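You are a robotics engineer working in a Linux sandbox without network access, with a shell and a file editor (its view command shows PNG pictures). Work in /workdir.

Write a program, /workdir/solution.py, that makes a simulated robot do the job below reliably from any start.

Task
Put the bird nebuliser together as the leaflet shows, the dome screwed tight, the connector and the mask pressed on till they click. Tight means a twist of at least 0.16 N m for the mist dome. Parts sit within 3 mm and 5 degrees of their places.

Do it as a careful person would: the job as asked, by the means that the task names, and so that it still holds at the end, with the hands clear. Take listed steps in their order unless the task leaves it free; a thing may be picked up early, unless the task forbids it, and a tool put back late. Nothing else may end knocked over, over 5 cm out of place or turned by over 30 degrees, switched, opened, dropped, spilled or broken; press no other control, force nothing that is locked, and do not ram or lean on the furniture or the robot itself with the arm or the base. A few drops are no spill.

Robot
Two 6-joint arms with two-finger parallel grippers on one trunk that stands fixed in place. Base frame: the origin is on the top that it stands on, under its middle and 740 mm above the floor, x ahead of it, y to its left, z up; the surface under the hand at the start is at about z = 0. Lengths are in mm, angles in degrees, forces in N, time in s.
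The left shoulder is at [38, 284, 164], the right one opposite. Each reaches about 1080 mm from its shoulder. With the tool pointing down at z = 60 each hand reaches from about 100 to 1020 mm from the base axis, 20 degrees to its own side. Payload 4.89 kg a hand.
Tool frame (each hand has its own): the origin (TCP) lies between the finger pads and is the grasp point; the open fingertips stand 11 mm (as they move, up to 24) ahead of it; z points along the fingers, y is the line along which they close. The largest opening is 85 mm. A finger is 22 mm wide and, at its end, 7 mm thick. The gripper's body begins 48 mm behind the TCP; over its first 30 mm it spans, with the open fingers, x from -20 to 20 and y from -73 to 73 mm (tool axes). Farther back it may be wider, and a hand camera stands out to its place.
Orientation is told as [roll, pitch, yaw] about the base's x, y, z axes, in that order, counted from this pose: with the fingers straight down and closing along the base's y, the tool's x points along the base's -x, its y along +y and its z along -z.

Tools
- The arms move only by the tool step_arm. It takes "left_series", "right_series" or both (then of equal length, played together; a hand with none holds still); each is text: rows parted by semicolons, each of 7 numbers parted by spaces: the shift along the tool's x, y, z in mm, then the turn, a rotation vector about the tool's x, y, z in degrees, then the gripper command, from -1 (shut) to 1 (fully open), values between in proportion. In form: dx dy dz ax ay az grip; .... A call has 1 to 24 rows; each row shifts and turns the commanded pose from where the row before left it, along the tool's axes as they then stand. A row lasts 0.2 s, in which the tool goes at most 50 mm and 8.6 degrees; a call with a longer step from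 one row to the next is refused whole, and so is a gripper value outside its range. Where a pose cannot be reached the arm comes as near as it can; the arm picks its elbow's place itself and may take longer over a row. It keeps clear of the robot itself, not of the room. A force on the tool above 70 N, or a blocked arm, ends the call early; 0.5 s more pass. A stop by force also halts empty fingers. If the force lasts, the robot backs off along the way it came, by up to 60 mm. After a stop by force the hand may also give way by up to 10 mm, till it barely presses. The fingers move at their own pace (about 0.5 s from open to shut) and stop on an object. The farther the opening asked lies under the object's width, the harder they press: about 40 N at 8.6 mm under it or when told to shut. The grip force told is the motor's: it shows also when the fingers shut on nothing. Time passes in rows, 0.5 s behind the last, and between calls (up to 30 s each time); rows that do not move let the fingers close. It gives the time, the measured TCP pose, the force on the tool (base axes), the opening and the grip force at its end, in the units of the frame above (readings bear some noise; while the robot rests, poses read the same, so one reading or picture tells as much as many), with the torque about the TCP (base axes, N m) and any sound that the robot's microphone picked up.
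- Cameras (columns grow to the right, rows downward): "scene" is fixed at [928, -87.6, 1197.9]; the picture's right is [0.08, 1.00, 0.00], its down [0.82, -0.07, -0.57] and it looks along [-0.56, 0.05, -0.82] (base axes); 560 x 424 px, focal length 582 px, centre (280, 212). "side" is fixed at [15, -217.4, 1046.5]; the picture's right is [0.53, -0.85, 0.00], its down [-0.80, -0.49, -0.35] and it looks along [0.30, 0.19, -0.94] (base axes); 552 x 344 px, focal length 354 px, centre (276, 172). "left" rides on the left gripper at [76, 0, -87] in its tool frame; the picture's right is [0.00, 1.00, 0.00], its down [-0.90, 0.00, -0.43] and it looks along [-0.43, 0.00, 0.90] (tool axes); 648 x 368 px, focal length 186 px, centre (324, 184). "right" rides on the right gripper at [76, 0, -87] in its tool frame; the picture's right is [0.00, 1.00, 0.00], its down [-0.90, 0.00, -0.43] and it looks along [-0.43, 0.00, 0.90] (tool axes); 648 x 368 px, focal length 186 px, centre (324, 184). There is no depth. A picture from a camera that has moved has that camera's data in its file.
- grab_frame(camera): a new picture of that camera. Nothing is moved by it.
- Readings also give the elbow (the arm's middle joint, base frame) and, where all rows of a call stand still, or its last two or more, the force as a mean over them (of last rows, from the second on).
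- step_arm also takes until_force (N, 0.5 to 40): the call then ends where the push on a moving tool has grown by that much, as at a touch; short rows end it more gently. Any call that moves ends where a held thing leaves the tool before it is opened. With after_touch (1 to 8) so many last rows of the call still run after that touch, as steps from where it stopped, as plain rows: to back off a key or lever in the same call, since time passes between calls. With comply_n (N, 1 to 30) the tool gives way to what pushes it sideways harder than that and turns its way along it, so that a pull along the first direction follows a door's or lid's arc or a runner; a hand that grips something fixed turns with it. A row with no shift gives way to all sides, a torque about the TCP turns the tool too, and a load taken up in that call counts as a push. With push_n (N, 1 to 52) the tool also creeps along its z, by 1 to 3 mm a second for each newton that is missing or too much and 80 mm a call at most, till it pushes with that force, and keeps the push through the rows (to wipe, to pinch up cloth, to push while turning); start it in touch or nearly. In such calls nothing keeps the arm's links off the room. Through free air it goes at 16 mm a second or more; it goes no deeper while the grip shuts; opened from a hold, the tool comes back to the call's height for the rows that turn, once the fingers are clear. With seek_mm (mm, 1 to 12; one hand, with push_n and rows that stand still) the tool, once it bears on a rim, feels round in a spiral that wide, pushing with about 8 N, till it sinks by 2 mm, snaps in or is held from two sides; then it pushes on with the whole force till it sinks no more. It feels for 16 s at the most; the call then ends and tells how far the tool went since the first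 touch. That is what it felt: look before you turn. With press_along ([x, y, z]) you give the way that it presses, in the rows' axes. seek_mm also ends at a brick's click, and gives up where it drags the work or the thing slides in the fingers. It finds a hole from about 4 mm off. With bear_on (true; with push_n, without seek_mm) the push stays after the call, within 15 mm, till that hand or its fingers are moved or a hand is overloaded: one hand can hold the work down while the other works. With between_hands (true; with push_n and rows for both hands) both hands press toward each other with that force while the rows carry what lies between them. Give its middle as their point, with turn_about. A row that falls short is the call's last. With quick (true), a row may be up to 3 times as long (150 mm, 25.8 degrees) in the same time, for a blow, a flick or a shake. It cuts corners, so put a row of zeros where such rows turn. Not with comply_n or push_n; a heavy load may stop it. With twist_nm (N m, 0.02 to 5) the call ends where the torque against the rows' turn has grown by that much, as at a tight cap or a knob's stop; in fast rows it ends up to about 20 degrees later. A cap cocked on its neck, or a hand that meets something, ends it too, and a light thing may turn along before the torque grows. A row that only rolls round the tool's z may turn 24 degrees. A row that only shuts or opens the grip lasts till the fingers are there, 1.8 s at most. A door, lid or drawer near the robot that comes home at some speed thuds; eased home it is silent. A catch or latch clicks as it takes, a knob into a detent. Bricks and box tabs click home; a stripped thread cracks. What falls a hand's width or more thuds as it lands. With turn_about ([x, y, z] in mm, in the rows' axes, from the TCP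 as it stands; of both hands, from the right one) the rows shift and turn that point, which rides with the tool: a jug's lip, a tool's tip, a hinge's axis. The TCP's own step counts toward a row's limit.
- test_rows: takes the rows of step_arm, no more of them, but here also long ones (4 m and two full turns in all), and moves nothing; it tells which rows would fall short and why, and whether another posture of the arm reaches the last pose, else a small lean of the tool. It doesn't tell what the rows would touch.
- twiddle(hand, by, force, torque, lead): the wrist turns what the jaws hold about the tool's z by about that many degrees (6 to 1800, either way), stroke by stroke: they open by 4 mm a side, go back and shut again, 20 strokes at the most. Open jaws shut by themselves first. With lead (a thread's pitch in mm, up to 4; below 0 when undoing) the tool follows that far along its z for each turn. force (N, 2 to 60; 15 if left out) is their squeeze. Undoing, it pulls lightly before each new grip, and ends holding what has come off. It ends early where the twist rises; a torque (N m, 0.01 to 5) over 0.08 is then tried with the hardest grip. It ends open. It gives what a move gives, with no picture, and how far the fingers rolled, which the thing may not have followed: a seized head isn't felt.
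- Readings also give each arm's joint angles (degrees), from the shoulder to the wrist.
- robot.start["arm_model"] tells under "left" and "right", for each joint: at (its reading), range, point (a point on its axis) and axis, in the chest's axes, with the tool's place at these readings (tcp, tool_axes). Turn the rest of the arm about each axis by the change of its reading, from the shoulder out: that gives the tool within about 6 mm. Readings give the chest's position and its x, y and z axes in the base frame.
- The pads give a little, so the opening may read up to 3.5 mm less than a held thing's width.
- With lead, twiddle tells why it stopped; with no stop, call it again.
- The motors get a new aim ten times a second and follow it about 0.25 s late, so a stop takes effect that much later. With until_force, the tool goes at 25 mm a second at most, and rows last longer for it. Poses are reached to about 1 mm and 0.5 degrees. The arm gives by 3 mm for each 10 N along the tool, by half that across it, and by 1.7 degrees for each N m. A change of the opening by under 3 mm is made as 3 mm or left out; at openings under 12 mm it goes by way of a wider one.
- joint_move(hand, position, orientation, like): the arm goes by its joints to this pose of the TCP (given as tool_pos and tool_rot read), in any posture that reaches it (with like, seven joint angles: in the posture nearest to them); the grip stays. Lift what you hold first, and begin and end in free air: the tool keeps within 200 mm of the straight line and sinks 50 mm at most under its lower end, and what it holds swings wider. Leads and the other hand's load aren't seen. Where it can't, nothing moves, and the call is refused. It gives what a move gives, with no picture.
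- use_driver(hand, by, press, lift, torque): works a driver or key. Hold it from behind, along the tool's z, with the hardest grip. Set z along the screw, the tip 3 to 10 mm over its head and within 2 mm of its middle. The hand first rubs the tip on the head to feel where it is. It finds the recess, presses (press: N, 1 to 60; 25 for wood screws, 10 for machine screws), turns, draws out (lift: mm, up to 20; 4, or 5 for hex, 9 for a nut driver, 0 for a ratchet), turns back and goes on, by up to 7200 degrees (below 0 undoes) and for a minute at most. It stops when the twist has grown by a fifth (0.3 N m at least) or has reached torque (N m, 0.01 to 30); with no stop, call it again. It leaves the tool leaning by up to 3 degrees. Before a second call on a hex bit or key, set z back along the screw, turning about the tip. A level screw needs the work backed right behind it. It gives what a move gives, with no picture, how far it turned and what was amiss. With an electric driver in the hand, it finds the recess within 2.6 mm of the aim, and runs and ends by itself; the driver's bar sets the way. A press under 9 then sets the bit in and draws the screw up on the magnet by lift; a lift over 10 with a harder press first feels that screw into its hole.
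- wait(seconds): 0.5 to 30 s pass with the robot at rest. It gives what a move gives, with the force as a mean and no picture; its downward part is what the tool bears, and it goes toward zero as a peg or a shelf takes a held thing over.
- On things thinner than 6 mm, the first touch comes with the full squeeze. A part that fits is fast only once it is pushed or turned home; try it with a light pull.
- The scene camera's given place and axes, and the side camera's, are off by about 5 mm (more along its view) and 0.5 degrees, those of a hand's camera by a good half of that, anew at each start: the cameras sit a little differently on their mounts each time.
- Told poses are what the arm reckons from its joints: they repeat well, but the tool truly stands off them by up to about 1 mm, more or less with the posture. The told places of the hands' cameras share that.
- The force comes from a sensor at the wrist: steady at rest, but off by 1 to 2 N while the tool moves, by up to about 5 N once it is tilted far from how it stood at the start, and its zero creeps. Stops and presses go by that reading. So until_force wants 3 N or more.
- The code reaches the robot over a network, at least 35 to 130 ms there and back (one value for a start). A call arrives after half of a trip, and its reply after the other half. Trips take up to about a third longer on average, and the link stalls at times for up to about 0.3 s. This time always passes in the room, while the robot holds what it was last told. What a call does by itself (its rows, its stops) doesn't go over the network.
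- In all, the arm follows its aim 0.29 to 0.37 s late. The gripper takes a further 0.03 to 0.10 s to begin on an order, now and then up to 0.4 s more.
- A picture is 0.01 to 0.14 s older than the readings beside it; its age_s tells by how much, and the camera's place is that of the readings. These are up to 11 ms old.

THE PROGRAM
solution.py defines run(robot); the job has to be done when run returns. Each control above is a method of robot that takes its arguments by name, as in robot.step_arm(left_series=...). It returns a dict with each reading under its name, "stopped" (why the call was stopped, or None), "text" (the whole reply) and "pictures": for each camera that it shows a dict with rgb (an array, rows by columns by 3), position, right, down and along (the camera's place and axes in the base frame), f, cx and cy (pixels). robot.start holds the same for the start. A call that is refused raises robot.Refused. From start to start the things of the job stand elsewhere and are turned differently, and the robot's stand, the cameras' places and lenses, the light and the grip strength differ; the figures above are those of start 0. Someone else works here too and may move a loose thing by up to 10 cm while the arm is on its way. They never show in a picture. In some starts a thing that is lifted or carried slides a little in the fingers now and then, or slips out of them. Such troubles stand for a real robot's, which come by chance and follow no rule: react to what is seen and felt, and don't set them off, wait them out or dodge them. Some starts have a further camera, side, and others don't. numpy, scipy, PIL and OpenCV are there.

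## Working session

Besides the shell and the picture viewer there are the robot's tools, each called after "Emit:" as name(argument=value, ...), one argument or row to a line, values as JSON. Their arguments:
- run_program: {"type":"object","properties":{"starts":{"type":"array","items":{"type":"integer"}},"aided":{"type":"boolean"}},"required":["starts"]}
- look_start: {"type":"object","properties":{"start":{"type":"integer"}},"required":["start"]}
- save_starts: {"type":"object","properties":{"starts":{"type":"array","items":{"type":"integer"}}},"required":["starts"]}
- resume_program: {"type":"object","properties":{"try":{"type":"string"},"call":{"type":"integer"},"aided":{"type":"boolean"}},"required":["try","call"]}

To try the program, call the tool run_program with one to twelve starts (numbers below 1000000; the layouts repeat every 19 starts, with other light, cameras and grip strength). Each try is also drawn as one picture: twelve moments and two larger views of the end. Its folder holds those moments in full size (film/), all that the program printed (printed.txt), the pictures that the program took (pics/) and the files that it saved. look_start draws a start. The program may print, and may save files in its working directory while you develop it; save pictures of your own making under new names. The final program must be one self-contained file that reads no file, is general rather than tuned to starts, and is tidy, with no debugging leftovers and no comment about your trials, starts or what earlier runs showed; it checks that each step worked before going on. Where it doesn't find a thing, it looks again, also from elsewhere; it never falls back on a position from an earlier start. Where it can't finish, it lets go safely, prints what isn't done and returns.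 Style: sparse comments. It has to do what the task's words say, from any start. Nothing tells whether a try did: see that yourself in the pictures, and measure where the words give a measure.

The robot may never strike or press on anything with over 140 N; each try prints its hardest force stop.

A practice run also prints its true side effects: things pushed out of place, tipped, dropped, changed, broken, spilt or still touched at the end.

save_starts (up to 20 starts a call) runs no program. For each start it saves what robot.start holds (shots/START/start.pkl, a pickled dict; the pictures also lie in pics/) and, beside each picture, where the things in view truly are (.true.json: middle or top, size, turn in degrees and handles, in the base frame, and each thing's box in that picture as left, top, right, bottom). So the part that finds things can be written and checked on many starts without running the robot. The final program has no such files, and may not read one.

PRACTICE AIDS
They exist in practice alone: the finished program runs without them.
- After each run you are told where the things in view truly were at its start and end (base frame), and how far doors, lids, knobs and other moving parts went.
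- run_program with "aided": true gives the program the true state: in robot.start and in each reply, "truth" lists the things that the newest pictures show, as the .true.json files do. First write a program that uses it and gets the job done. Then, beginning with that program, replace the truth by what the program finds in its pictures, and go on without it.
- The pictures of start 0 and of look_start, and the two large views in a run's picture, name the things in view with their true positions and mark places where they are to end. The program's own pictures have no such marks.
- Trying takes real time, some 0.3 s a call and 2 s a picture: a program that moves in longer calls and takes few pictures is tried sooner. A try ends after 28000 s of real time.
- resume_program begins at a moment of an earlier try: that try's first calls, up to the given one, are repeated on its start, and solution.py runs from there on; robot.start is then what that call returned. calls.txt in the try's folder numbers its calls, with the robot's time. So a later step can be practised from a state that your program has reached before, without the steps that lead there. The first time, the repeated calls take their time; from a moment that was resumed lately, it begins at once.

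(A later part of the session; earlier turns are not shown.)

View /workdir/runs/032_start111/film.png

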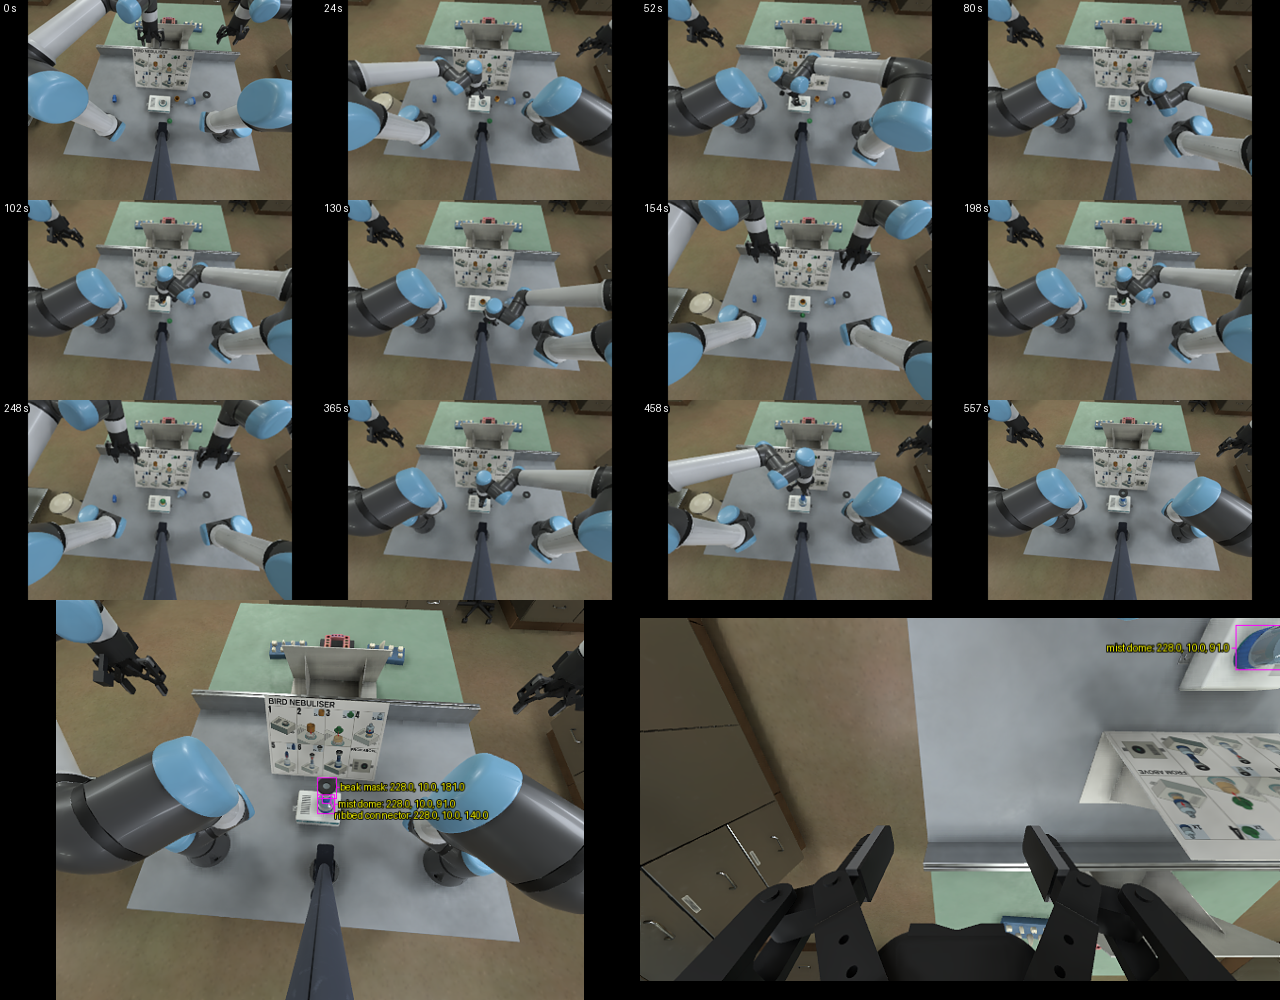

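```bash
cd /workdir; cat dev/p7_job.py
```

```text
# ---------------------------------------------------------------- the job

@dataclass
class Hold:
    hand: str
    part: Part
    pose: Pose      # of the part, in the tool's frame
    width: float


class Job:
    def __init__(self, robot):
        self.room = Room()
        self.rig = Rig(robot, self.room)
        self.eyes = Eyes(self.rig, self.room)
        self.planner = Planner(self.rig, self.room)
        self.neck = {}
        self.hold = None
        self.fastenings = 0     # tries at fastening the part since it was set in

    def prepare(self):
        for hand in HANDS:
            at = self.rig.pose(hand)
            self.rig.slide(hand, at.shifted(max(390 - at.p[2], 0) * Z), step=45)
        self.eyes.find_furniture()
        for hand in HANDS:
            self.neck[hand] = self.eyes.find_neck(hand)
        self.eyes.search()

    def keep(self, hold):
        self.hold = hold
        self.rig.load[hold.hand] = hold.pose @ hold.part.points()

    def level(self):
        """How high the bottom of the held part is."""
        return (self.rig.pose(self.hold.hand) @ self.hold.pose).p[2] - self.neck[self.hold.hand][2]

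    def gripping(self):
        return -5 < self.rig.opening(self.hold.hand) - self.hold.width < 3

    def reach_for(self, part, to_seat):
        """Brings a hand to just short of a grip on the part, if any can get at it."""
        rig = self.rig
        for move in self.planner.moves(part, self.room.loose[part], to_seat):
            rig.park(OTHER[move.hand])
            rig.asked[move.hand] = min(move.width + move.slack, 85)
            if (rig.travel(move.hand, move.grasp.shifted(-BACK_OFF * move.grasp.axis))
                    and rig.in_reach(move.hand, [move.grasp, move.grasp.shifted(BACK_OFF * Z)])):
                return move
        return None

    def make_room(self, part):
        """Moves a part that crowds this one into the open."""
        for other in self.room.neighbours(part):
            self.eyes.locate(other)
            move = self.reach_for(other, to_seat=False)
            if move:
                self.take(other, move)
                return self.set_down(move.release)
        raise Trouble(f"no hand can get at the {part.name}")

    def follow(self, part, hand, grasp):
        """Looks at the part once more, and moves the grip with it if it is still about there."""
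        before = self.room.loose[part]
        view, looks = self.eyes.look(hand), guise(part, before)
        pose, share = refine(looks, [view], slid_on_table(part, before), (1, 1, 1.5), (4, 2, 2),
                             veil(part, before, self.room.unit))
        if share < 0.45 and likeness(looks, pose, view)[0] < 0.75:
            del self.room.loose[part]
            self.eyes.review([view], 0.7)
            raise Trouble(f"the {part.name} is not where it was")
        if wrong_way_round(part, pose, view):
            self.room.loose[part] = part.flipped(pose)
            raise Trouble(f"the {part.name} lies the other way round")
        self.room.loose[part] = pose
        return grasp.turned(swing(before.axis, pose.axis), before.p).shifted(pose.p - before.p)

    def take(self, part, move):
        rig, hand = self.rig, move.hand
        try:
            grasp = self.follow(part, hand, move.grasp)
            rig.slide(hand, grasp.shifted(-45 * grasp.axis))
            if rig.slide(hand, grasp, step=5, until_force=6):
                raise Trouble(f"the fingers met something on their way to the {part.name}")
            grasp = self.follow(part, hand, grasp)
            if np.linalg.norm(grasp.p - rig.pose(hand).p) > 1.5:
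                rig.slide(hand, grasp)
        except Trouble:
            self.back_off(hand)
            raise
        rig.set_fingers(hand, 0)
        held = rig.pose(hand).inv() @ self.room.loose[part]
        # The pads centre the part between them and square it up.
        middle = part.middle(held)
        square = held.axis * ([1, 0, 1] if abs(held.axis[1]) < 0.5 else Y)
        held = held.turned(swing(held.axis, square), middle).shifted(-middle[1] * Y)
        self.keep(Hold(hand, part, held, move.width))
        if not self.gripping():
            self.let_go()
            raise Trouble(f"the fingers missed the {part.name}")
        before = self.room.loose.pop(part)
        if not self.lift(BACK_OFF):
            self.room.loose[part], self.fastenings = before, 1
            self.let_go()
            raise Trouble(f"the {part.name} is stuck")

    def lift(self, by):
        """Raises the held part, unless it has caught on something; tells whether it came."""
        rig, hand = self.rig, self.hold.hand
        at = rig.pose(hand)
        if rig.slide(hand, at.shifted(12 * Z), step=2.5, until_force=20):
            rig.slide(hand, at, step=3)
            return False
        rig.slide(hand, at.shifted(by * Z), step=15)
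        self.check()
        return True

    def check(self):
        if not self.gripping():
            raise Trouble(f"the {self.hold.part.name} has left its grip")

    def carry(self, goal):
        if not self.rig.travel(self.hold.hand, goal):
            raise Trouble(f"no clear way with the {self.hold.part.name}")
        self.check()

    def look_at_hold(self):
        """Measures where the part now sits in the fingers, and tells how far its bottom has moved."""
        hold, view = self.hold, self.eyes.look(self.hold.hand)
        self.check()
        pose, share = in_hand(hold.part, hold.pose, view)
        if share < 0.5:
            raise Trouble(f"the {hold.part.name} is not to be made out in the fingers")
        if wrong_way_round(hold.part, view.tool @ pose, view):
            self.keep(replace(hold, pose=hold.part.flipped(pose)))
            raise Trouble(f"the {hold.part.name} is upside down")
        self.keep(replace(hold, pose=pose))
        return np.linalg.norm(pose.p - hold.pose.p)

    def back_off(self, hand):
        at = self.rig.pose(hand)
        for _ in range(2):
            with contextlib.suppress(Trouble):
                return self.rig.slide(hand, at.shifted(-BACK_OFF * at.axis), step=12)

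    def let_go(self):
        hand = self.hold.hand
        self.rig.set_fingers(hand, max(self.hold.width, self.rig.opening(hand)) + SLACK)
        self.hold, self.rig.load[hand] = None, np.zeros((0, 3))
        self.back_off(hand)

    def lower_and_let_go(self, release):
        hold = self.hold
        self.rig.slide(hold.hand, release.shifted(-4 * Z), step=4, until_force=5)
        self.room.loose[hold.part] = self.rig.pose(hold.hand) @ hold.pose
        self.let_go()

    def set_down(self, release=None):
        """Puts the held part on a free spot of the table."""
        rig, hold = self.rig, self.hold
        spots = self.planner.free_spots(hold.part, rig.pose(hold.hand).p)
        releases = (self.planner.landing(hold.part, spot, lambda pose: False, hold.hand, hold.pose, hold.width)[1]
                    for spot in spots)
        for release in itertools.chain([release], releases):
            if release and rig.travel(hold.hand, release.shifted(35 * Z)) and rig.in_reach(hold.hand, [release]):
                self.check()
                return self.lower_and_let_go(release)
        raise Trouble(f"no place to put the {hold.part.name} down")

    def over_seat(self, tool, level):
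        """This tool pose, changed just so much that the held part stands on the neck's axis at the level."""
        part = tool @ self.hold.pose
        return tool.turned(swing(part.axis, Z), part.p).shifted(self.neck[self.hold.hand] + level * Z - part.p)

    def line_up(self, release):
        rig, hand, part = self.rig, self.hold.hand, self.hold.part
        hover = self.room.top() + 16
        for _ in range(4):
            self.carry(self.over_seat(release, hover))
            moved = self.look_at_hold()
            release = self.over_seat(release, part.seat)
            if moved < 3 and rig.in_reach(hand, [release]):
                rig.slide(hand, self.over_seat(release, hover - 8), step=8)
                return release
            release = self.planner.seating(part, hand, self.hold.pose, self.hold.width)[1]
            if not release:
                break
        raise Trouble(f"the {part.name} has shifted in the fingers")

    def press(self, force, **options):
        hand = self.hold.hand
        down = (self.rig.pose(hand).R.T @ -Z).tolist()
        self.rig.hold_still(hand, 3, push_n=force, press_along=down, **options)

    def insert(self, release):
        """Lowers the held part into or onto what takes it, feeling for the way in, and lets it go."""
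        rig, hand, part = self.rig, self.hold.hand, self.hold.part
        inside = (part.start + part.mouth) / 2
        for _ in range(3):
            release = self.line_up(release)
            for force in (5, 8):
                if self.level() > part.start + 1.5:
                    rig.slide(hand, release.shifted(-3 * Z), step=3, until_force=force)
                    self.check()
            if self.level() > inside:
                self.press(12, seek_mm=4)
                self.check()
            if self.level() <= inside or not self.lift(self.room.top() + 16 - self.level()):
                self.room.loose[part] = upright(self.room.unit.p + self.level() * Z)
                return self.let_go()
        raise Trouble(f"the {part.name} does not go in")

    def from_above(self, hand, part, level, width, turns=(0,)):
        """Brings the hand, pointing down, to just over the part on the neck; tells its pose at the level."""
        self.rig.park(OTHER[hand])
        solids, found = self.rig.rest_of_robot(hand) + replace(self.room, fitted={}).solids(part), []
        for yaw in range(0, 360, 30):
            tools = [pointing_down(self.neck[hand] + level * Z, yaw + turn) for turn in turns]
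            gap = self.planner.gaps(hand, tools, width + SLACK, solids).min()
            if gap > 3:
                found.append((max(self.planner.strain(hand, tool) for tool in tools) - min(gap, 15), yaw, tools[0]))
        top = self.room.loose[part].p[2] + part.length
        for _, _, tool in sorted(found)[:4]:
            if self.rig.travel(hand, tool.shifted(max(top + 45 - level, 20) * Z)):
                return tool
        raise Trouble("no way to come at the neck from above")

    def around_dome(self, hand, turn):
        """Puts the open fingers round the dome on the neck, with room to roll by the turn."""
        self.rig.asked[hand] = 75
        level = self.room.loose[DOME].p[2] - self.room.unit.p[2] + 37
        tool = self.from_above(hand, DOME, level, 59, np.linspace(0, turn, 5))
        if self.rig.slide(hand, tool, step=5, until_force=8):
            self.back_off(hand)
            raise Trouble("the fingers met the dome")
        return tool

    def twiddle(self, hand, by, torque):
        reply = self.rig.call("twiddle", hand=hand, by=by, force=20, torque=torque, lead=math.copysign(3, by))
        self.rig.aim[hand], self.rig.asked[hand] = self.rig.pose(hand), 75
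        return "torque asked" in str(reply["stopped"])

    def screw(self, hand):
        rig, tool, tight = self.rig, self.around_dome(hand, -200), 0
        for _ in range(6):
            tight = tight + 1 if self.twiddle(hand, 1440, 0.35) else 0
            if tight == 2:
                break
            wound_back = tool.shifted((rig.pose(hand).p[2] - tool.p[2]) * Z)
            rig.play(hand, rig.path(hand, [rig.joints(hand), rig.arms[hand].joints(wound_back, limited=False)], 20))
        self.back_off(hand)
        if tight < 2:
            raise Trouble("the dome does not come tight")

    def unscrew(self, hand):
        self.around_dome(hand, 200)
        self.twiddle(hand, -1440, 1.0)
        self.rig.hold_still(hand)
        self.back_off(hand)

    def click_home(self, hand, part):
        """Presses on the part's top with the fingertips, harder each time, until it has clicked."""
        rig, clicks = self.rig, self.rig.clicks
        opening = rig.asked[hand] = 32 if part is MASK else 0
        tool = self.from_above(hand, part, part.seat + part.length + tip_reach(opening), opening)
        rig.slide(hand, tool.shifted(12 * Z))
        rig.slide(hand, tool.shifted(-3 * Z), step=2, until_force=6)
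        for force in (14, 22, 30, 38, 45, 52, 52):
            if rig.clicks == clicks:
                rig.hold_still(hand, 3, push_n=force)
        self.back_off(hand)
        if not rig.clicks:
            raise Trouble(f"the {part.name} does not click")

    def sits(self, hand, part, view=None):
        """Whether a picture shows the part on its seat, the right way up."""
        seat = upright(self.neck[hand] + part.seat * Z)
        view = view or self.eyes.inspect(hand, part.middle(seat), 170, (-30, -15, 45), part)
        pose, share = refine(part, [view], lambda x: seat @ nudge([*x, 0]), (0.7, 0.7, 4, 2, 2), floor=part.veil)
        return (share > 0.45 and np.linalg.norm(part.middle(pose) - part.middle(seat)) < 3.5
                and angle(pose.axis, Z) < 5 and not wrong_way_round(part, pose, view))

    def fasten(self, hand, part, view=None):
        self.fastenings += 1
        if part is DOME:
            self.screw(hand)
        elif part in (CONNECTOR, MASK):
            self.click_home(hand, part)
        if not self.sits(hand, part, view):
            raise Trouble(f"the {part.name} does not sit right")
        del self.room.loose[part]
        self.room.fitted[part] = upright(self.room.unit.p + part.seat * Z)
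        self.rig.setbacks = self.fastenings = 0
        print(f"The {part.name} is in place.")

    def advance(self, part):
        """Brings the part one step nearer to being fitted, from wherever it now is."""
        room, hand = self.room, self.eyes.nearer_hand(self.room.unit.p)
        self.eyes.locate(part)
        if room.on_seat(part) and self.fastenings < 3:
            return self.fasten(hand, part)
        if part is DOME and self.fastenings and room.on_stack(part):
            self.fastenings = 0
            return self.unscrew(hand)
        # A setback may have knocked what lies loose in the neck.
        unsure = self.rig.setbacks > 0 and part in (BAFFLE, DOME)
        if unsure and not room.on_stack(part):
            below = PARTS[PARTS.index(part) - 1]
            if not self.sits(hand, below):
                room.loose[below] = room.fitted.pop(below)
                raise Trouble(f"the {below.name} no longer sits right")
        move = self.reach_for(part, to_seat=not (unsure and room.on_stack(part)))
        if not move:
            return self.make_room(part)
        self.take(part, move)
        self.rig.clicks = self.fastenings = 0
        if not move.seats:
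            return self.set_down(move.release)
        self.insert(move.release)
        self.fasten(move.hand, part, self.eyes.look(move.hand) if part in (CUP, BAFFLE) else None)

    def free_hand(self):
        """Sets down what is held; after a slip, notes where the part may have come to lie."""
        if self.hold and self.gripping():
            self.set_down()
        elif self.hold:
            part, below = self.hold.part, (self.rig.pose(self.hold.hand) @ self.hold.pose).p
            self.let_go()
            if np.linalg.norm((below - self.room.unit.p)[:2]) < NECK_RADIUS:
                self.room.loose[part] = upright(self.room.unit.p + part.start * Z)

    def assemble(self):
        steps, troubles = collections.Counter(), collections.Counter()
        while len(self.room.fitted) < len(PARTS):
            part = PARTS[len(self.room.fitted)]
            steps[part] += 1
            if steps[part] > 14:
                raise Trouble(f"the {part.name} could not be fitted")
            try:
                if len(self.neck) < len(HANDS):
                    self.prepare()
                self.free_hand()
                self.advance(part)
            except Trouble as trouble:
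                troubles[part, str(trouble)] += 1
                if troubles[part, str(trouble)] > 5:
                    raise
                print(f"Trying again: {trouble}.")
                self.rig.setbacks += 1

    def withdraw(self):
        with contextlib.suppress(Trouble):
            self.free_hand()
        if self.hold:
            tool = self.rig.pose(self.hold.hand)
            with contextlib.suppress(Trouble):
                self.lower_and_let_go(tool.shifted(-self.hold.part.lowest(tool @ self.hold.pose) * Z))
        for hand in sorted(HANDS, key=lambda hand: -SIDE[hand] * self.rig.pose(hand).p[1]):
            with contextlib.suppress(Trouble):
                self.rig.park(hand)


def run(robot):
    job = Job(robot)
    try:
        job.assemble()
    except Trouble as trouble:
        print(f"Stopped: {trouble}.")
        print("Not fitted:", ", ".join(part.name for part in PARTS if part not in job.room.fitted))
    job.withdraw()
```

```bash
cd /workdir; cat dev/build.py; cat dev/p4_rig.py; ls dev; cat brief.sh 2>/dev/null || cat dev/brief.sh
```

```text
import sys
src=''.join(open('/workdir/dev/%s.py'%f).read().rstrip('\n')+'\n\n' for f in ('p1_base','p3_arm','p2_see','p4_rig','p5_plan','p6_eyes','p7_job')).rstrip('\n')+'\n'
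if 'final' not in sys.argv:
    src+='''

import sys; sys.path.insert(0,'/workdir/dev')
import spy as _spy
_run = run
def run(robot):
    robot = _spy.instrument(globals(), robot)
'''+(open(sys.argv[1]).read() if len(sys.argv)>1 else '    _run(robot)\n')
open('/workdir/solution.py','w').write(src)
compile(src,'solution.py','exec'); print(len(src.splitlines()),'lines')

# ---------------------------------------------------------------- moving

PARKED = {hand: pointing_down([400, 520 * SIDE[hand], 380]) for hand in HANDS}


class Rig:
    """The robot's controls in base-frame poses, with paths kept clear of the known solids."""

    def __init__(self, robot, room):
        self.robot, self.room, self.state = robot, room, robot.start
        self.arms = {hand: Arm(robot.start, hand) for hand in HANDS}
        self.asked = {hand: 85.0 for hand in HANDS}
        self.load = {hand: np.zeros((0, 3)) for hand in HANDS}
        self.aim = {hand: self.pose(hand) for hand in HANDS}
        self.clicks = self.setbacks = 0
        self.random = np.random.default_rng(0)

    def call(self, control, **arguments):
        try:
            self.state = getattr(self.robot, control)(**arguments)
        except self.robot.Refused as refusal:
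            raise Trouble(f"{control} was refused: {refusal}")
        self.clicks += any(sound in str(self.state.get("heard")) for sound in ("snap", "click"))
        return self.state

    def whim(self):
        """A chance term for choices, so that what failed is not repeated in just the same way."""
        return self.random.normal(0, min(self.setbacks, 4) * 0.6)

    def pose(self, hand):
        turn = Rotation.from_euler("xyz", self.state[hand + "_tool_rot"], degrees=True)
        return Pose(np.array(self.state[hand + "_tool_pos"], float), turn.as_matrix() @ DOWN)

    def joints(self, hand):
        return self.arms[hand].joints(self.pose(hand), limited=False)

    def opening(self, hand):
        return self.state[hand + "_grip_width"]

    def points(self, hand):
        return np.concatenate([hand_points(self.opening(hand)), self.load[hand]])

    def rest_of_robot(self, hand, parked=True):
        arm = self.arms[OTHER[hand]]
        tool = PARKED[OTHER[hand]] if parked else self.pose(OTHER[hand])
        links = arm.chain(arm.joints(tool) if parked else self.joints(OTHER[hand]))[2]
        return (MAST + [rod(a[0], b[0], r + 42) for a, b, r in links]
                + [block(tool, (-60, -80, -130), (105, 80, 40))])

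    def rows(self, hand, poses):
        rows, at = [], self.aim[hand]
        for pose in poses:
            step = at.inv() @ pose
            turn = Rotation.from_matrix(step.R).as_rotvec(degrees=True)
            rows.append([*step.p, *turn, self.asked[hand] / 42.5 - 1])
            at = pose
        return rows

    @staticmethod
    def series(hand, rows):
        return {hand + "_series": ";".join(" ".join(f"{v:.3f}" for v in row) for row in rows)}

    def play(self, hand, poses, **options):
        """Runs through the poses, and tells whether a touch that was felt for ended it."""
        for first in range(0, len(poses), 24):
            batch = poses[first:first + 24]
            reply = self.call("step_arm", **self.series(hand, self.rows(hand, batch)), **options)
            stop, at = reply["stopped"], self.pose(hand)
            miss = max(np.linalg.norm(at.p - batch[-1].p), at.angle_to(batch[-1]))
            # The arm follows its aim in steps of a millimetre, so the aim is reckoned, not read.
            self.aim[hand] = at if stop or miss > 2 or "push_n" in options else batch[-1].toward(at, 0.25)
            if stop and ("was asked" in stop or "seek_mm" in options and "blocked" not in stop):
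                return True
            if stop or miss > 5 and "push_n" not in options:
                raise Trouble(stop.partition(";")[0] if stop else f"the {hand} hand fell short")
        return False

    def in_reach(self, hand, poses):
        sparse = poses[::-math.ceil(len(poses) / 24)][::-1]
        try:
            reply = self.robot.test_rows(**self.series(hand, self.rows(hand, sparse)))
        except self.robot.Refused:
            return False
        return "every row is in reach" in reply["text"]

    def straight(self, hand, goal, step):
        at = self.aim[hand]
        count = max(1, math.ceil(max(np.linalg.norm(goal.p - at.p) / step, at.angle_to(goal) / 6)))
        return [at.toward(goal, (i + 1) / count) for i in range(count)]

    def slide(self, hand, goal, step=25, **options):
        return self.play(hand, self.straight(hand, goal, step), **options)

    def hold_still(self, hand, rows=2, **options):
        return self.play(hand, [self.aim[hand]] * rows, **options)

    def set_fingers(self, hand, opening):
        self.asked[hand] = float(np.clip(opening, 0, 85))
        self.hold_still(hand, 1)
        return self.opening(hand)

    def sweep(self, hand, stations, step, turn):
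        """Joint angles along straight joint-space legs, no two of them more than a step apart."""
        qs = []
        for a, b in zip(stations, stations[1:]):
            p, R, _ = self.arms[hand].chain(np.linspace(a, b, 13))
            turns = Rotation.from_matrix(R[:-1].transpose(0, 2, 1) @ R[1:]).magnitude()
            need = max(np.linalg.norm(np.diff(p, axis=0), axis=1).max() / step, np.degrees(turns.max()) / turn)
            qs += list(np.linspace(a, b, max(1, math.ceil(12 * need)) + 1)[1:])
        return np.array(qs)

    def path(self, hand, stations, step):
        return [Pose(p, R) for p, R in zip(*self.arms[hand].chain(self.sweep(hand, stations, step, 8))[:2])]

    def detours(self, hand, start, goal, passable):
        """Lists of joint angles that may lead from the start to the goal, the plainest first."""
        arm, random = self.arms[hand], self.random
        yield [start, goal]
        ends = arm.tool(start), arm.tool(goal)
        top = max(end.p[2] for end in ends)
        for height in (top, top + 50, top + 110, top + 200, 400):
            vias = [arm.joints(end.shifted(max(height - end.p[2], 0) * Z)) for end in ends]
            yield [start, *(q for q in vias if q is not None), goal]
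        # Clear legs branch out from both ends, up into the open, until two branches can be joined.
        trees = [[start]], [[goal]]
        for side in (0, 1) * 150:
            branch, other = (trees[i][random.integers(len(trees[i]))] for i in (side, 1 - side))
            at = arm.tool(branch[-1])
            if random.uniform() < 0.5:
                tool = at.shifted(random.uniform(30, 160) * unit(random.normal(0, 0.7, 3) + Z - at.axis / 2))
            else:
                tool = arm.tool(branch[-1] + random.uniform(0, 0.7) * (other[-1] - branch[-1]))
                tool = tool.shifted(random.uniform() * (random.uniform([180, -300, 200], [450, 300, 480]) - tool.p))
            q = arm.joints(tool)
            if q is not None and tool.p[2] > min(at.p[2], 220) and len(branch) < 4 and passable([branch[-1], q]):
                trees[side].append(branch + [q])
                yield (branch + [q] + other[::-1])[::1 - 2 * side]

    def routes(self, hand, start, goal, points, step):
        """Lists of poses that lead from the joint angles to the goal with room to spare."""
        def passable(stations):
            qs = self.sweep(hand, stations, 16, 7)
            away = np.linalg.norm(arm.chain(qs)[0][:, None] - ends, axis=-1)
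            needed = np.minimum((tight - 3 + 0.1 * away).min(1), 22)
            return all((clearance(arm, qs[some], points, solids) >= needed[some]).all()
                       for some in (slice(0, None, 5), slice(None)))

        arm = self.arms[hand]
        end = arm.joints(goal)
        if end is None:
            return
        solids = self.rest_of_robot(hand, parked=False) + self.room.solids()
        tight, ends = clearance(arm, [start, end], points, solids), arm.chain([start, end])[0]
        for stations in filter(passable, self.detours(hand, start, end, passable)):
            yield self.path(hand, stations, step)

    def travel(self, hand, goal):
        """Goes to the goal if there is a clear way, and tells whether there was."""
        step = 30 if len(self.load[hand]) else 45
        for poses in itertools.islice(self.routes(hand, self.joints(hand), goal, self.points(hand), step), 5):
            if self.in_reach(hand, poses):
                self.play(hand, poses)
                return True
        return False

    def park(self, hand):
        if np.linalg.norm(self.pose(hand).p - PARKED[hand].p) > 10 and not self.travel(hand, PARKED[hand]):
            raise Trouble(f"the {hand} hand has no clear way back")
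__pycache__
ba0.py
basic.py
brief.sh
build.py
cal0_left.npy
cal0_right.npy
ed.py
exp.py
geo.py
geo2.py
last.sh
layouts.pkl
load.py
mc.py
mont.py
p1_base.py
p2_see.py
p3_arm.py
p4_rig.py
p5_plan.py
p6_eyes.py
p7_job.py
side_ortho.py
spy.py
#!/bin/bash
# brief.sh RUNPREFIX [pattern]
for d in $(ls -d /workdir/runs/$1* | sort -V); do echo "== $d"; grep -E "${2:->>>|sits|in_hand|reach_for|NO WAY|test_rows|heard|REFUSED|twid}" $d/log.txt | cut -c1-${3:-200}; done
```

```bash
cd /workdir; cat dev/spy.py; python3 dev/build.py
```

```text
"""Development harness: logs calls, saves pictures with state and truth, logs fits."""
import pickle,time,builtins,math,numpy as np
np.set_printoptions(precision=2,suppress=True,linewidth=250)
F=None; T0=time.time()
def log(*a):
    global F
    if F is None: F=open('log.txt','a')
    builtins.print(*a,file=F,flush=True)
def short(t):
    if not t: return ''
    return 'UF' if 'changed by as much as was asked' in t else t[:200]
class Spy:
    def __init__(s,robot,G):
        s.r=robot; s.start=robot.start; s.Refused=robot.Refused; s.n=0; s.pic=0; s.state=robot.start; s.G=G; s.job=None; s.truth={}; s.lastpic=None; s.drops=0
    def inject(s,f,k):
        j=s.job; h=j and j.hold
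        if not h or len(k)>1 or h.hand+'_series' not in k or j.rig.asked[h.hand]>0 or h.part.name[-4:] not in s.which: return f(**k)
        rows=k[h.hand+'_series'].split(';'); u=s.rng.uniform()
        near=np.linalg.norm((j.rig.pose(h.hand).p-j.room.unit.p)[:2])<40
        if u>(s.pstack if near else s.prate*min(len(rows),12)/12) or np.linalg.norm([float(a) for a in rows[0].split()[:6]])<1: return f(**k)
        n=s.rng.integers(0,len(rows))+1; s.drops-=1; key=h.hand+'_series'
        if near: rows=['%.1f %.1f 0 0 %.1f 0 -1'%tuple(s.rng.normal(0,1,3)*[3,3,3])]; n=1
        f(**{key:';'.join(rows[:n])}); f(**{key:'0 0 0 0 0 0 %.2f'%min(1,(h.width+14)/42.5-1)}); r=dict(f(**{key:'0 0 0 0 0 0 -1'}))
        log('!!! dropped',h.part.name,'at',r[h.hand+'_tool_pos'],r[h.hand+'_tool_rot'],r[h.hand+'_grip_width']); r['stopped']='the held thing left the tool'; return r
    def __getattr__(s,name):
        f=getattr(s.r,name)
        def call(**k):
            s.n+=1
            try: r=s.inject(f,k) if name=='step_arm' and s.drops else f(**k)
            except s.Refused as e: log('#%d REFUSED'%s.n,name,e); raise
            if name=='grab_frame':
                cam=k['camera']; d=dict(r['pictures'][cam]); d['state']={a:b for a,b in s.state.items() if a not in('pictures','text')}; d['truth']=r.get('truth'); d['hand']=cam
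                j=s.job; P=lambda p:None if p is None else (p.p,p.R)
                if j: d['job']=dict(unit=P(j.room.unit),leaflet=P(j.room.leaflet),loose={a.name:P(b) for a,b in j.room.loose.items()},fitted={a.name:P(b) for a,b in j.room.fitted.items()},mount={h:P(m) for h,m in j.eyes.mount.items()},lens={h:P(m) for h,m in j.eyes.lens.items()},grey=dict(j.eyes.grey),neck=dict(j.neck),hold=j.hold and (j.hold.part.name,P(j.hold.pose),j.hold.width))
                s.pic+=1; pickle.dump(d,open('v%03d.pkl'%s.pic,'wb')); s.truth={t['name']:t for t in r.get('truth') or []}
                log('#%d pic v%03d %s'%(s.n,s.pic,cam))
            elif name=='test_rows':
                if 'every row is in reach' not in r['text']: log('#%d test_rows'%s.n,r['text'][:260].replace('\n',' '))
            else:
                s.state=r
                extra={a:r[a] for a in r if not a.startswith(('left_','right_','chest','stopped')) and 'joints allow' not in a and a not in('time','text','pictures','truth')}
                if name!='wait' or extra or r.get('stopped'):
                    h=k.get('hand') or ('left' if 'left_series' in k else 'right')
                    o={a:b for a,b in k.items() if not a.endswith('series') and a not in('hand','press_along')}
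                    log('#%d t%.0f'%(s.n,r['time']),name[:4],h[0],o or '',r[h+'_tool_pos'],r[h+'_tool_rot'],'F',r.get(h+'_mean force',r[h+'_ft_force']),'w',r[h+'_grip_width'],r[h+'_gripper_force'],short(r['stopped']),extra or '')
            return r
        return call
def instrument(G,robot):
    if 'arm_model' not in robot.start: robot.start['arm_model']=pickle.load(open('/workdir/shots/0/start.pkl','rb'))['arm_model']
    spy=Spy(robot,G); angle=G['angle']; Z=G['Z']
    def P(part,p): return 'None' if p is None else '%s lean %.1f dir %.0f'%(part.middle(p),angle(p.axis,Z),math.degrees(math.atan2(p.axis[1],p.axis[0])))
    def tr(part):
        t=spy.truth.get(part.name); return ' TRUE %s tilt %s yaw %s z %s'%(t['centre'],t['tilt'],t['yaw'],t['foot_top_z']) if t else ''
    def wrap(owner,name,after):
        f=owner[name] if isinstance(owner,dict) else getattr(owner,name)
        def g(*a,**k):
            t=time.time(); r=f(*a,**k); m=after(r,*a,**k)
            if m: log('   ',name,m,'(%.1fs)'%(time.time()-t))
            return r
        owner.__setitem__(name,g) if isinstance(owner,dict) else setattr(owner,name,g)
    J=G['Job']; R=G['Rotation']
    wrap(J,'__init__',lambda r,j,rb:setattr(spy,'job',j))
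    wrap(G,'identify',lambda r,part,*a,**k:'%s %.2f %s%s'%(part.name[-6:],r[0],P(part,r[1]),tr(part)) if r[1] is not None or part.name in spy.truth else '')
    wrap(G,'calibrate',lambda r,*a:'mount %s %s unit %s yaw %.2f share %.2f'%(r[0].p,R.from_matrix(r[0].R).as_rotvec(degrees=True),r[1].p,math.degrees(math.atan2(r[1].R[1,0],r[1].R[0,0])),r[2]))
    wrap(G,'best_place',lambda r,*a:'%s yaw %.1f score %.2f'%(r[0].p,math.degrees(math.atan2(r[0].R[1,0],r[0].R[0,0])),r[1]))
    wrap(G,'in_hand',lambda r,part,held,view,*a:'%s moved %s turn %.1f share %.2f -> %s%s'%(part.name[-6:],r[0].p-held.p,R.from_matrix(r[0].R@held.R.T).as_rotvec(degrees=True)[1],r[1],P(part,view.tool@r[0]),tr(part)))
    rf=G['refine']; last={}
    def refine(*a,**k): last['r']=rf(*a,**k); last.setdefault('first',last['r']); return last['r']
    G['refine']=refine
    fo=J.follow
    def follow(j,part,*a):
        b=j.room.loose[part]; last.pop('first',None)
        try: return fo(j,part,*a)
        finally: r=last['first']; log('    follow %s %.2f shift %s %s%s'%(part.name[-6:],r[1],part.middle(r[0])-part.middle(b),P(part,r[0]),tr(part)))
    J.follow=follow
    wrap(J,'sits',lambda r,j,hand,part,*a,**k:'%s %s off %s lean %.1f share %.2f%s'%(part.name[-6:],r,last['r'][0].p-j.neck[hand]-part.seat*Z,angle(last['r'][0].axis,Z),last['r'][1],tr(part)))
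    wrap(J,'reach_for',lambda m,*a,**k:'%s seats %s w %s score %.1f grasp %s %s release %s %s'%(m.hand,m.seats,m.width,m.score,m.grasp.p,m.grasp.axis,m.release.p,m.release.axis) if m else 'NONE')
    wrap(J,'level',lambda r,*a:'%.1f'%r if last.get('l')!=round(r,1) and not last.__setitem__('l',round(r,1)) else '')
    wrap(G['Rig'],'travel',lambda r,rig,h,g:'' if r else 'NO WAY %s %s %s'%(h,g.p,g.axis))
    def pr(*a): builtins.print(*a); log('>>>',*a,'[%.0fs]'%(time.time()-T0))
    G['print']=pr
    return spy
1698 lines
```

Emit:
run_program(
  starts=[111],
)

```text
start 111: the program ran to its end; ended at 249 s after 225 calls; force stops 0; side effects: none; picture: runs/033_start111/film.png
truly, at the start (base frame, mm): medicine cup middle [284.0, -96.0, 16.0], turned 90.0 degrees; mist baffle middle [109.0, -48.0, 13.0], turned -110.0 degrees; mist dome middle [264.0, -190.0, 29.0], turned 107.0 degrees; ribbed connector middle [253.0, 389.0, 15.0], turned 14.0 degrees; beak mask middle [317.0, -314.0, 30.0], turned 52.0 degrees; leaflet middle [470.0, 31.0, 133.0], turned -91.0 degrees
truly, at the end (base frame, mm): medicine cup middle [229.0, 10.0, 66.0], turned 60.0 degrees; mist baffle middle [135.0, 25.0, 14.0], turned -40.0 degrees; mist dome middle [264.0, -190.0, 29.0], turned 107.0 degrees; ribbed connector middle [253.0, 389.0, 15.0], turned 14.0 degrees; beak mask middle [317.0, -314.0, 30.0], turned 52.0 degrees
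The medicine cup is in place.
Trying again: stopped in row 9 (right hand): the held thing left the tool.
Trying again: no hand can get at the mist baffle.
Trying again: no hand can get at the mist baffle.
Trying again: no hand can get at the mist baffle.
Trying again: no hand can get at the mist baffle.
Trying again: no hand can get at the mist baffle.
Stopped: no hand can get at the mist baffle.
Not fitted: mist baffle, mist dome, ribbed connector, beak mask
```

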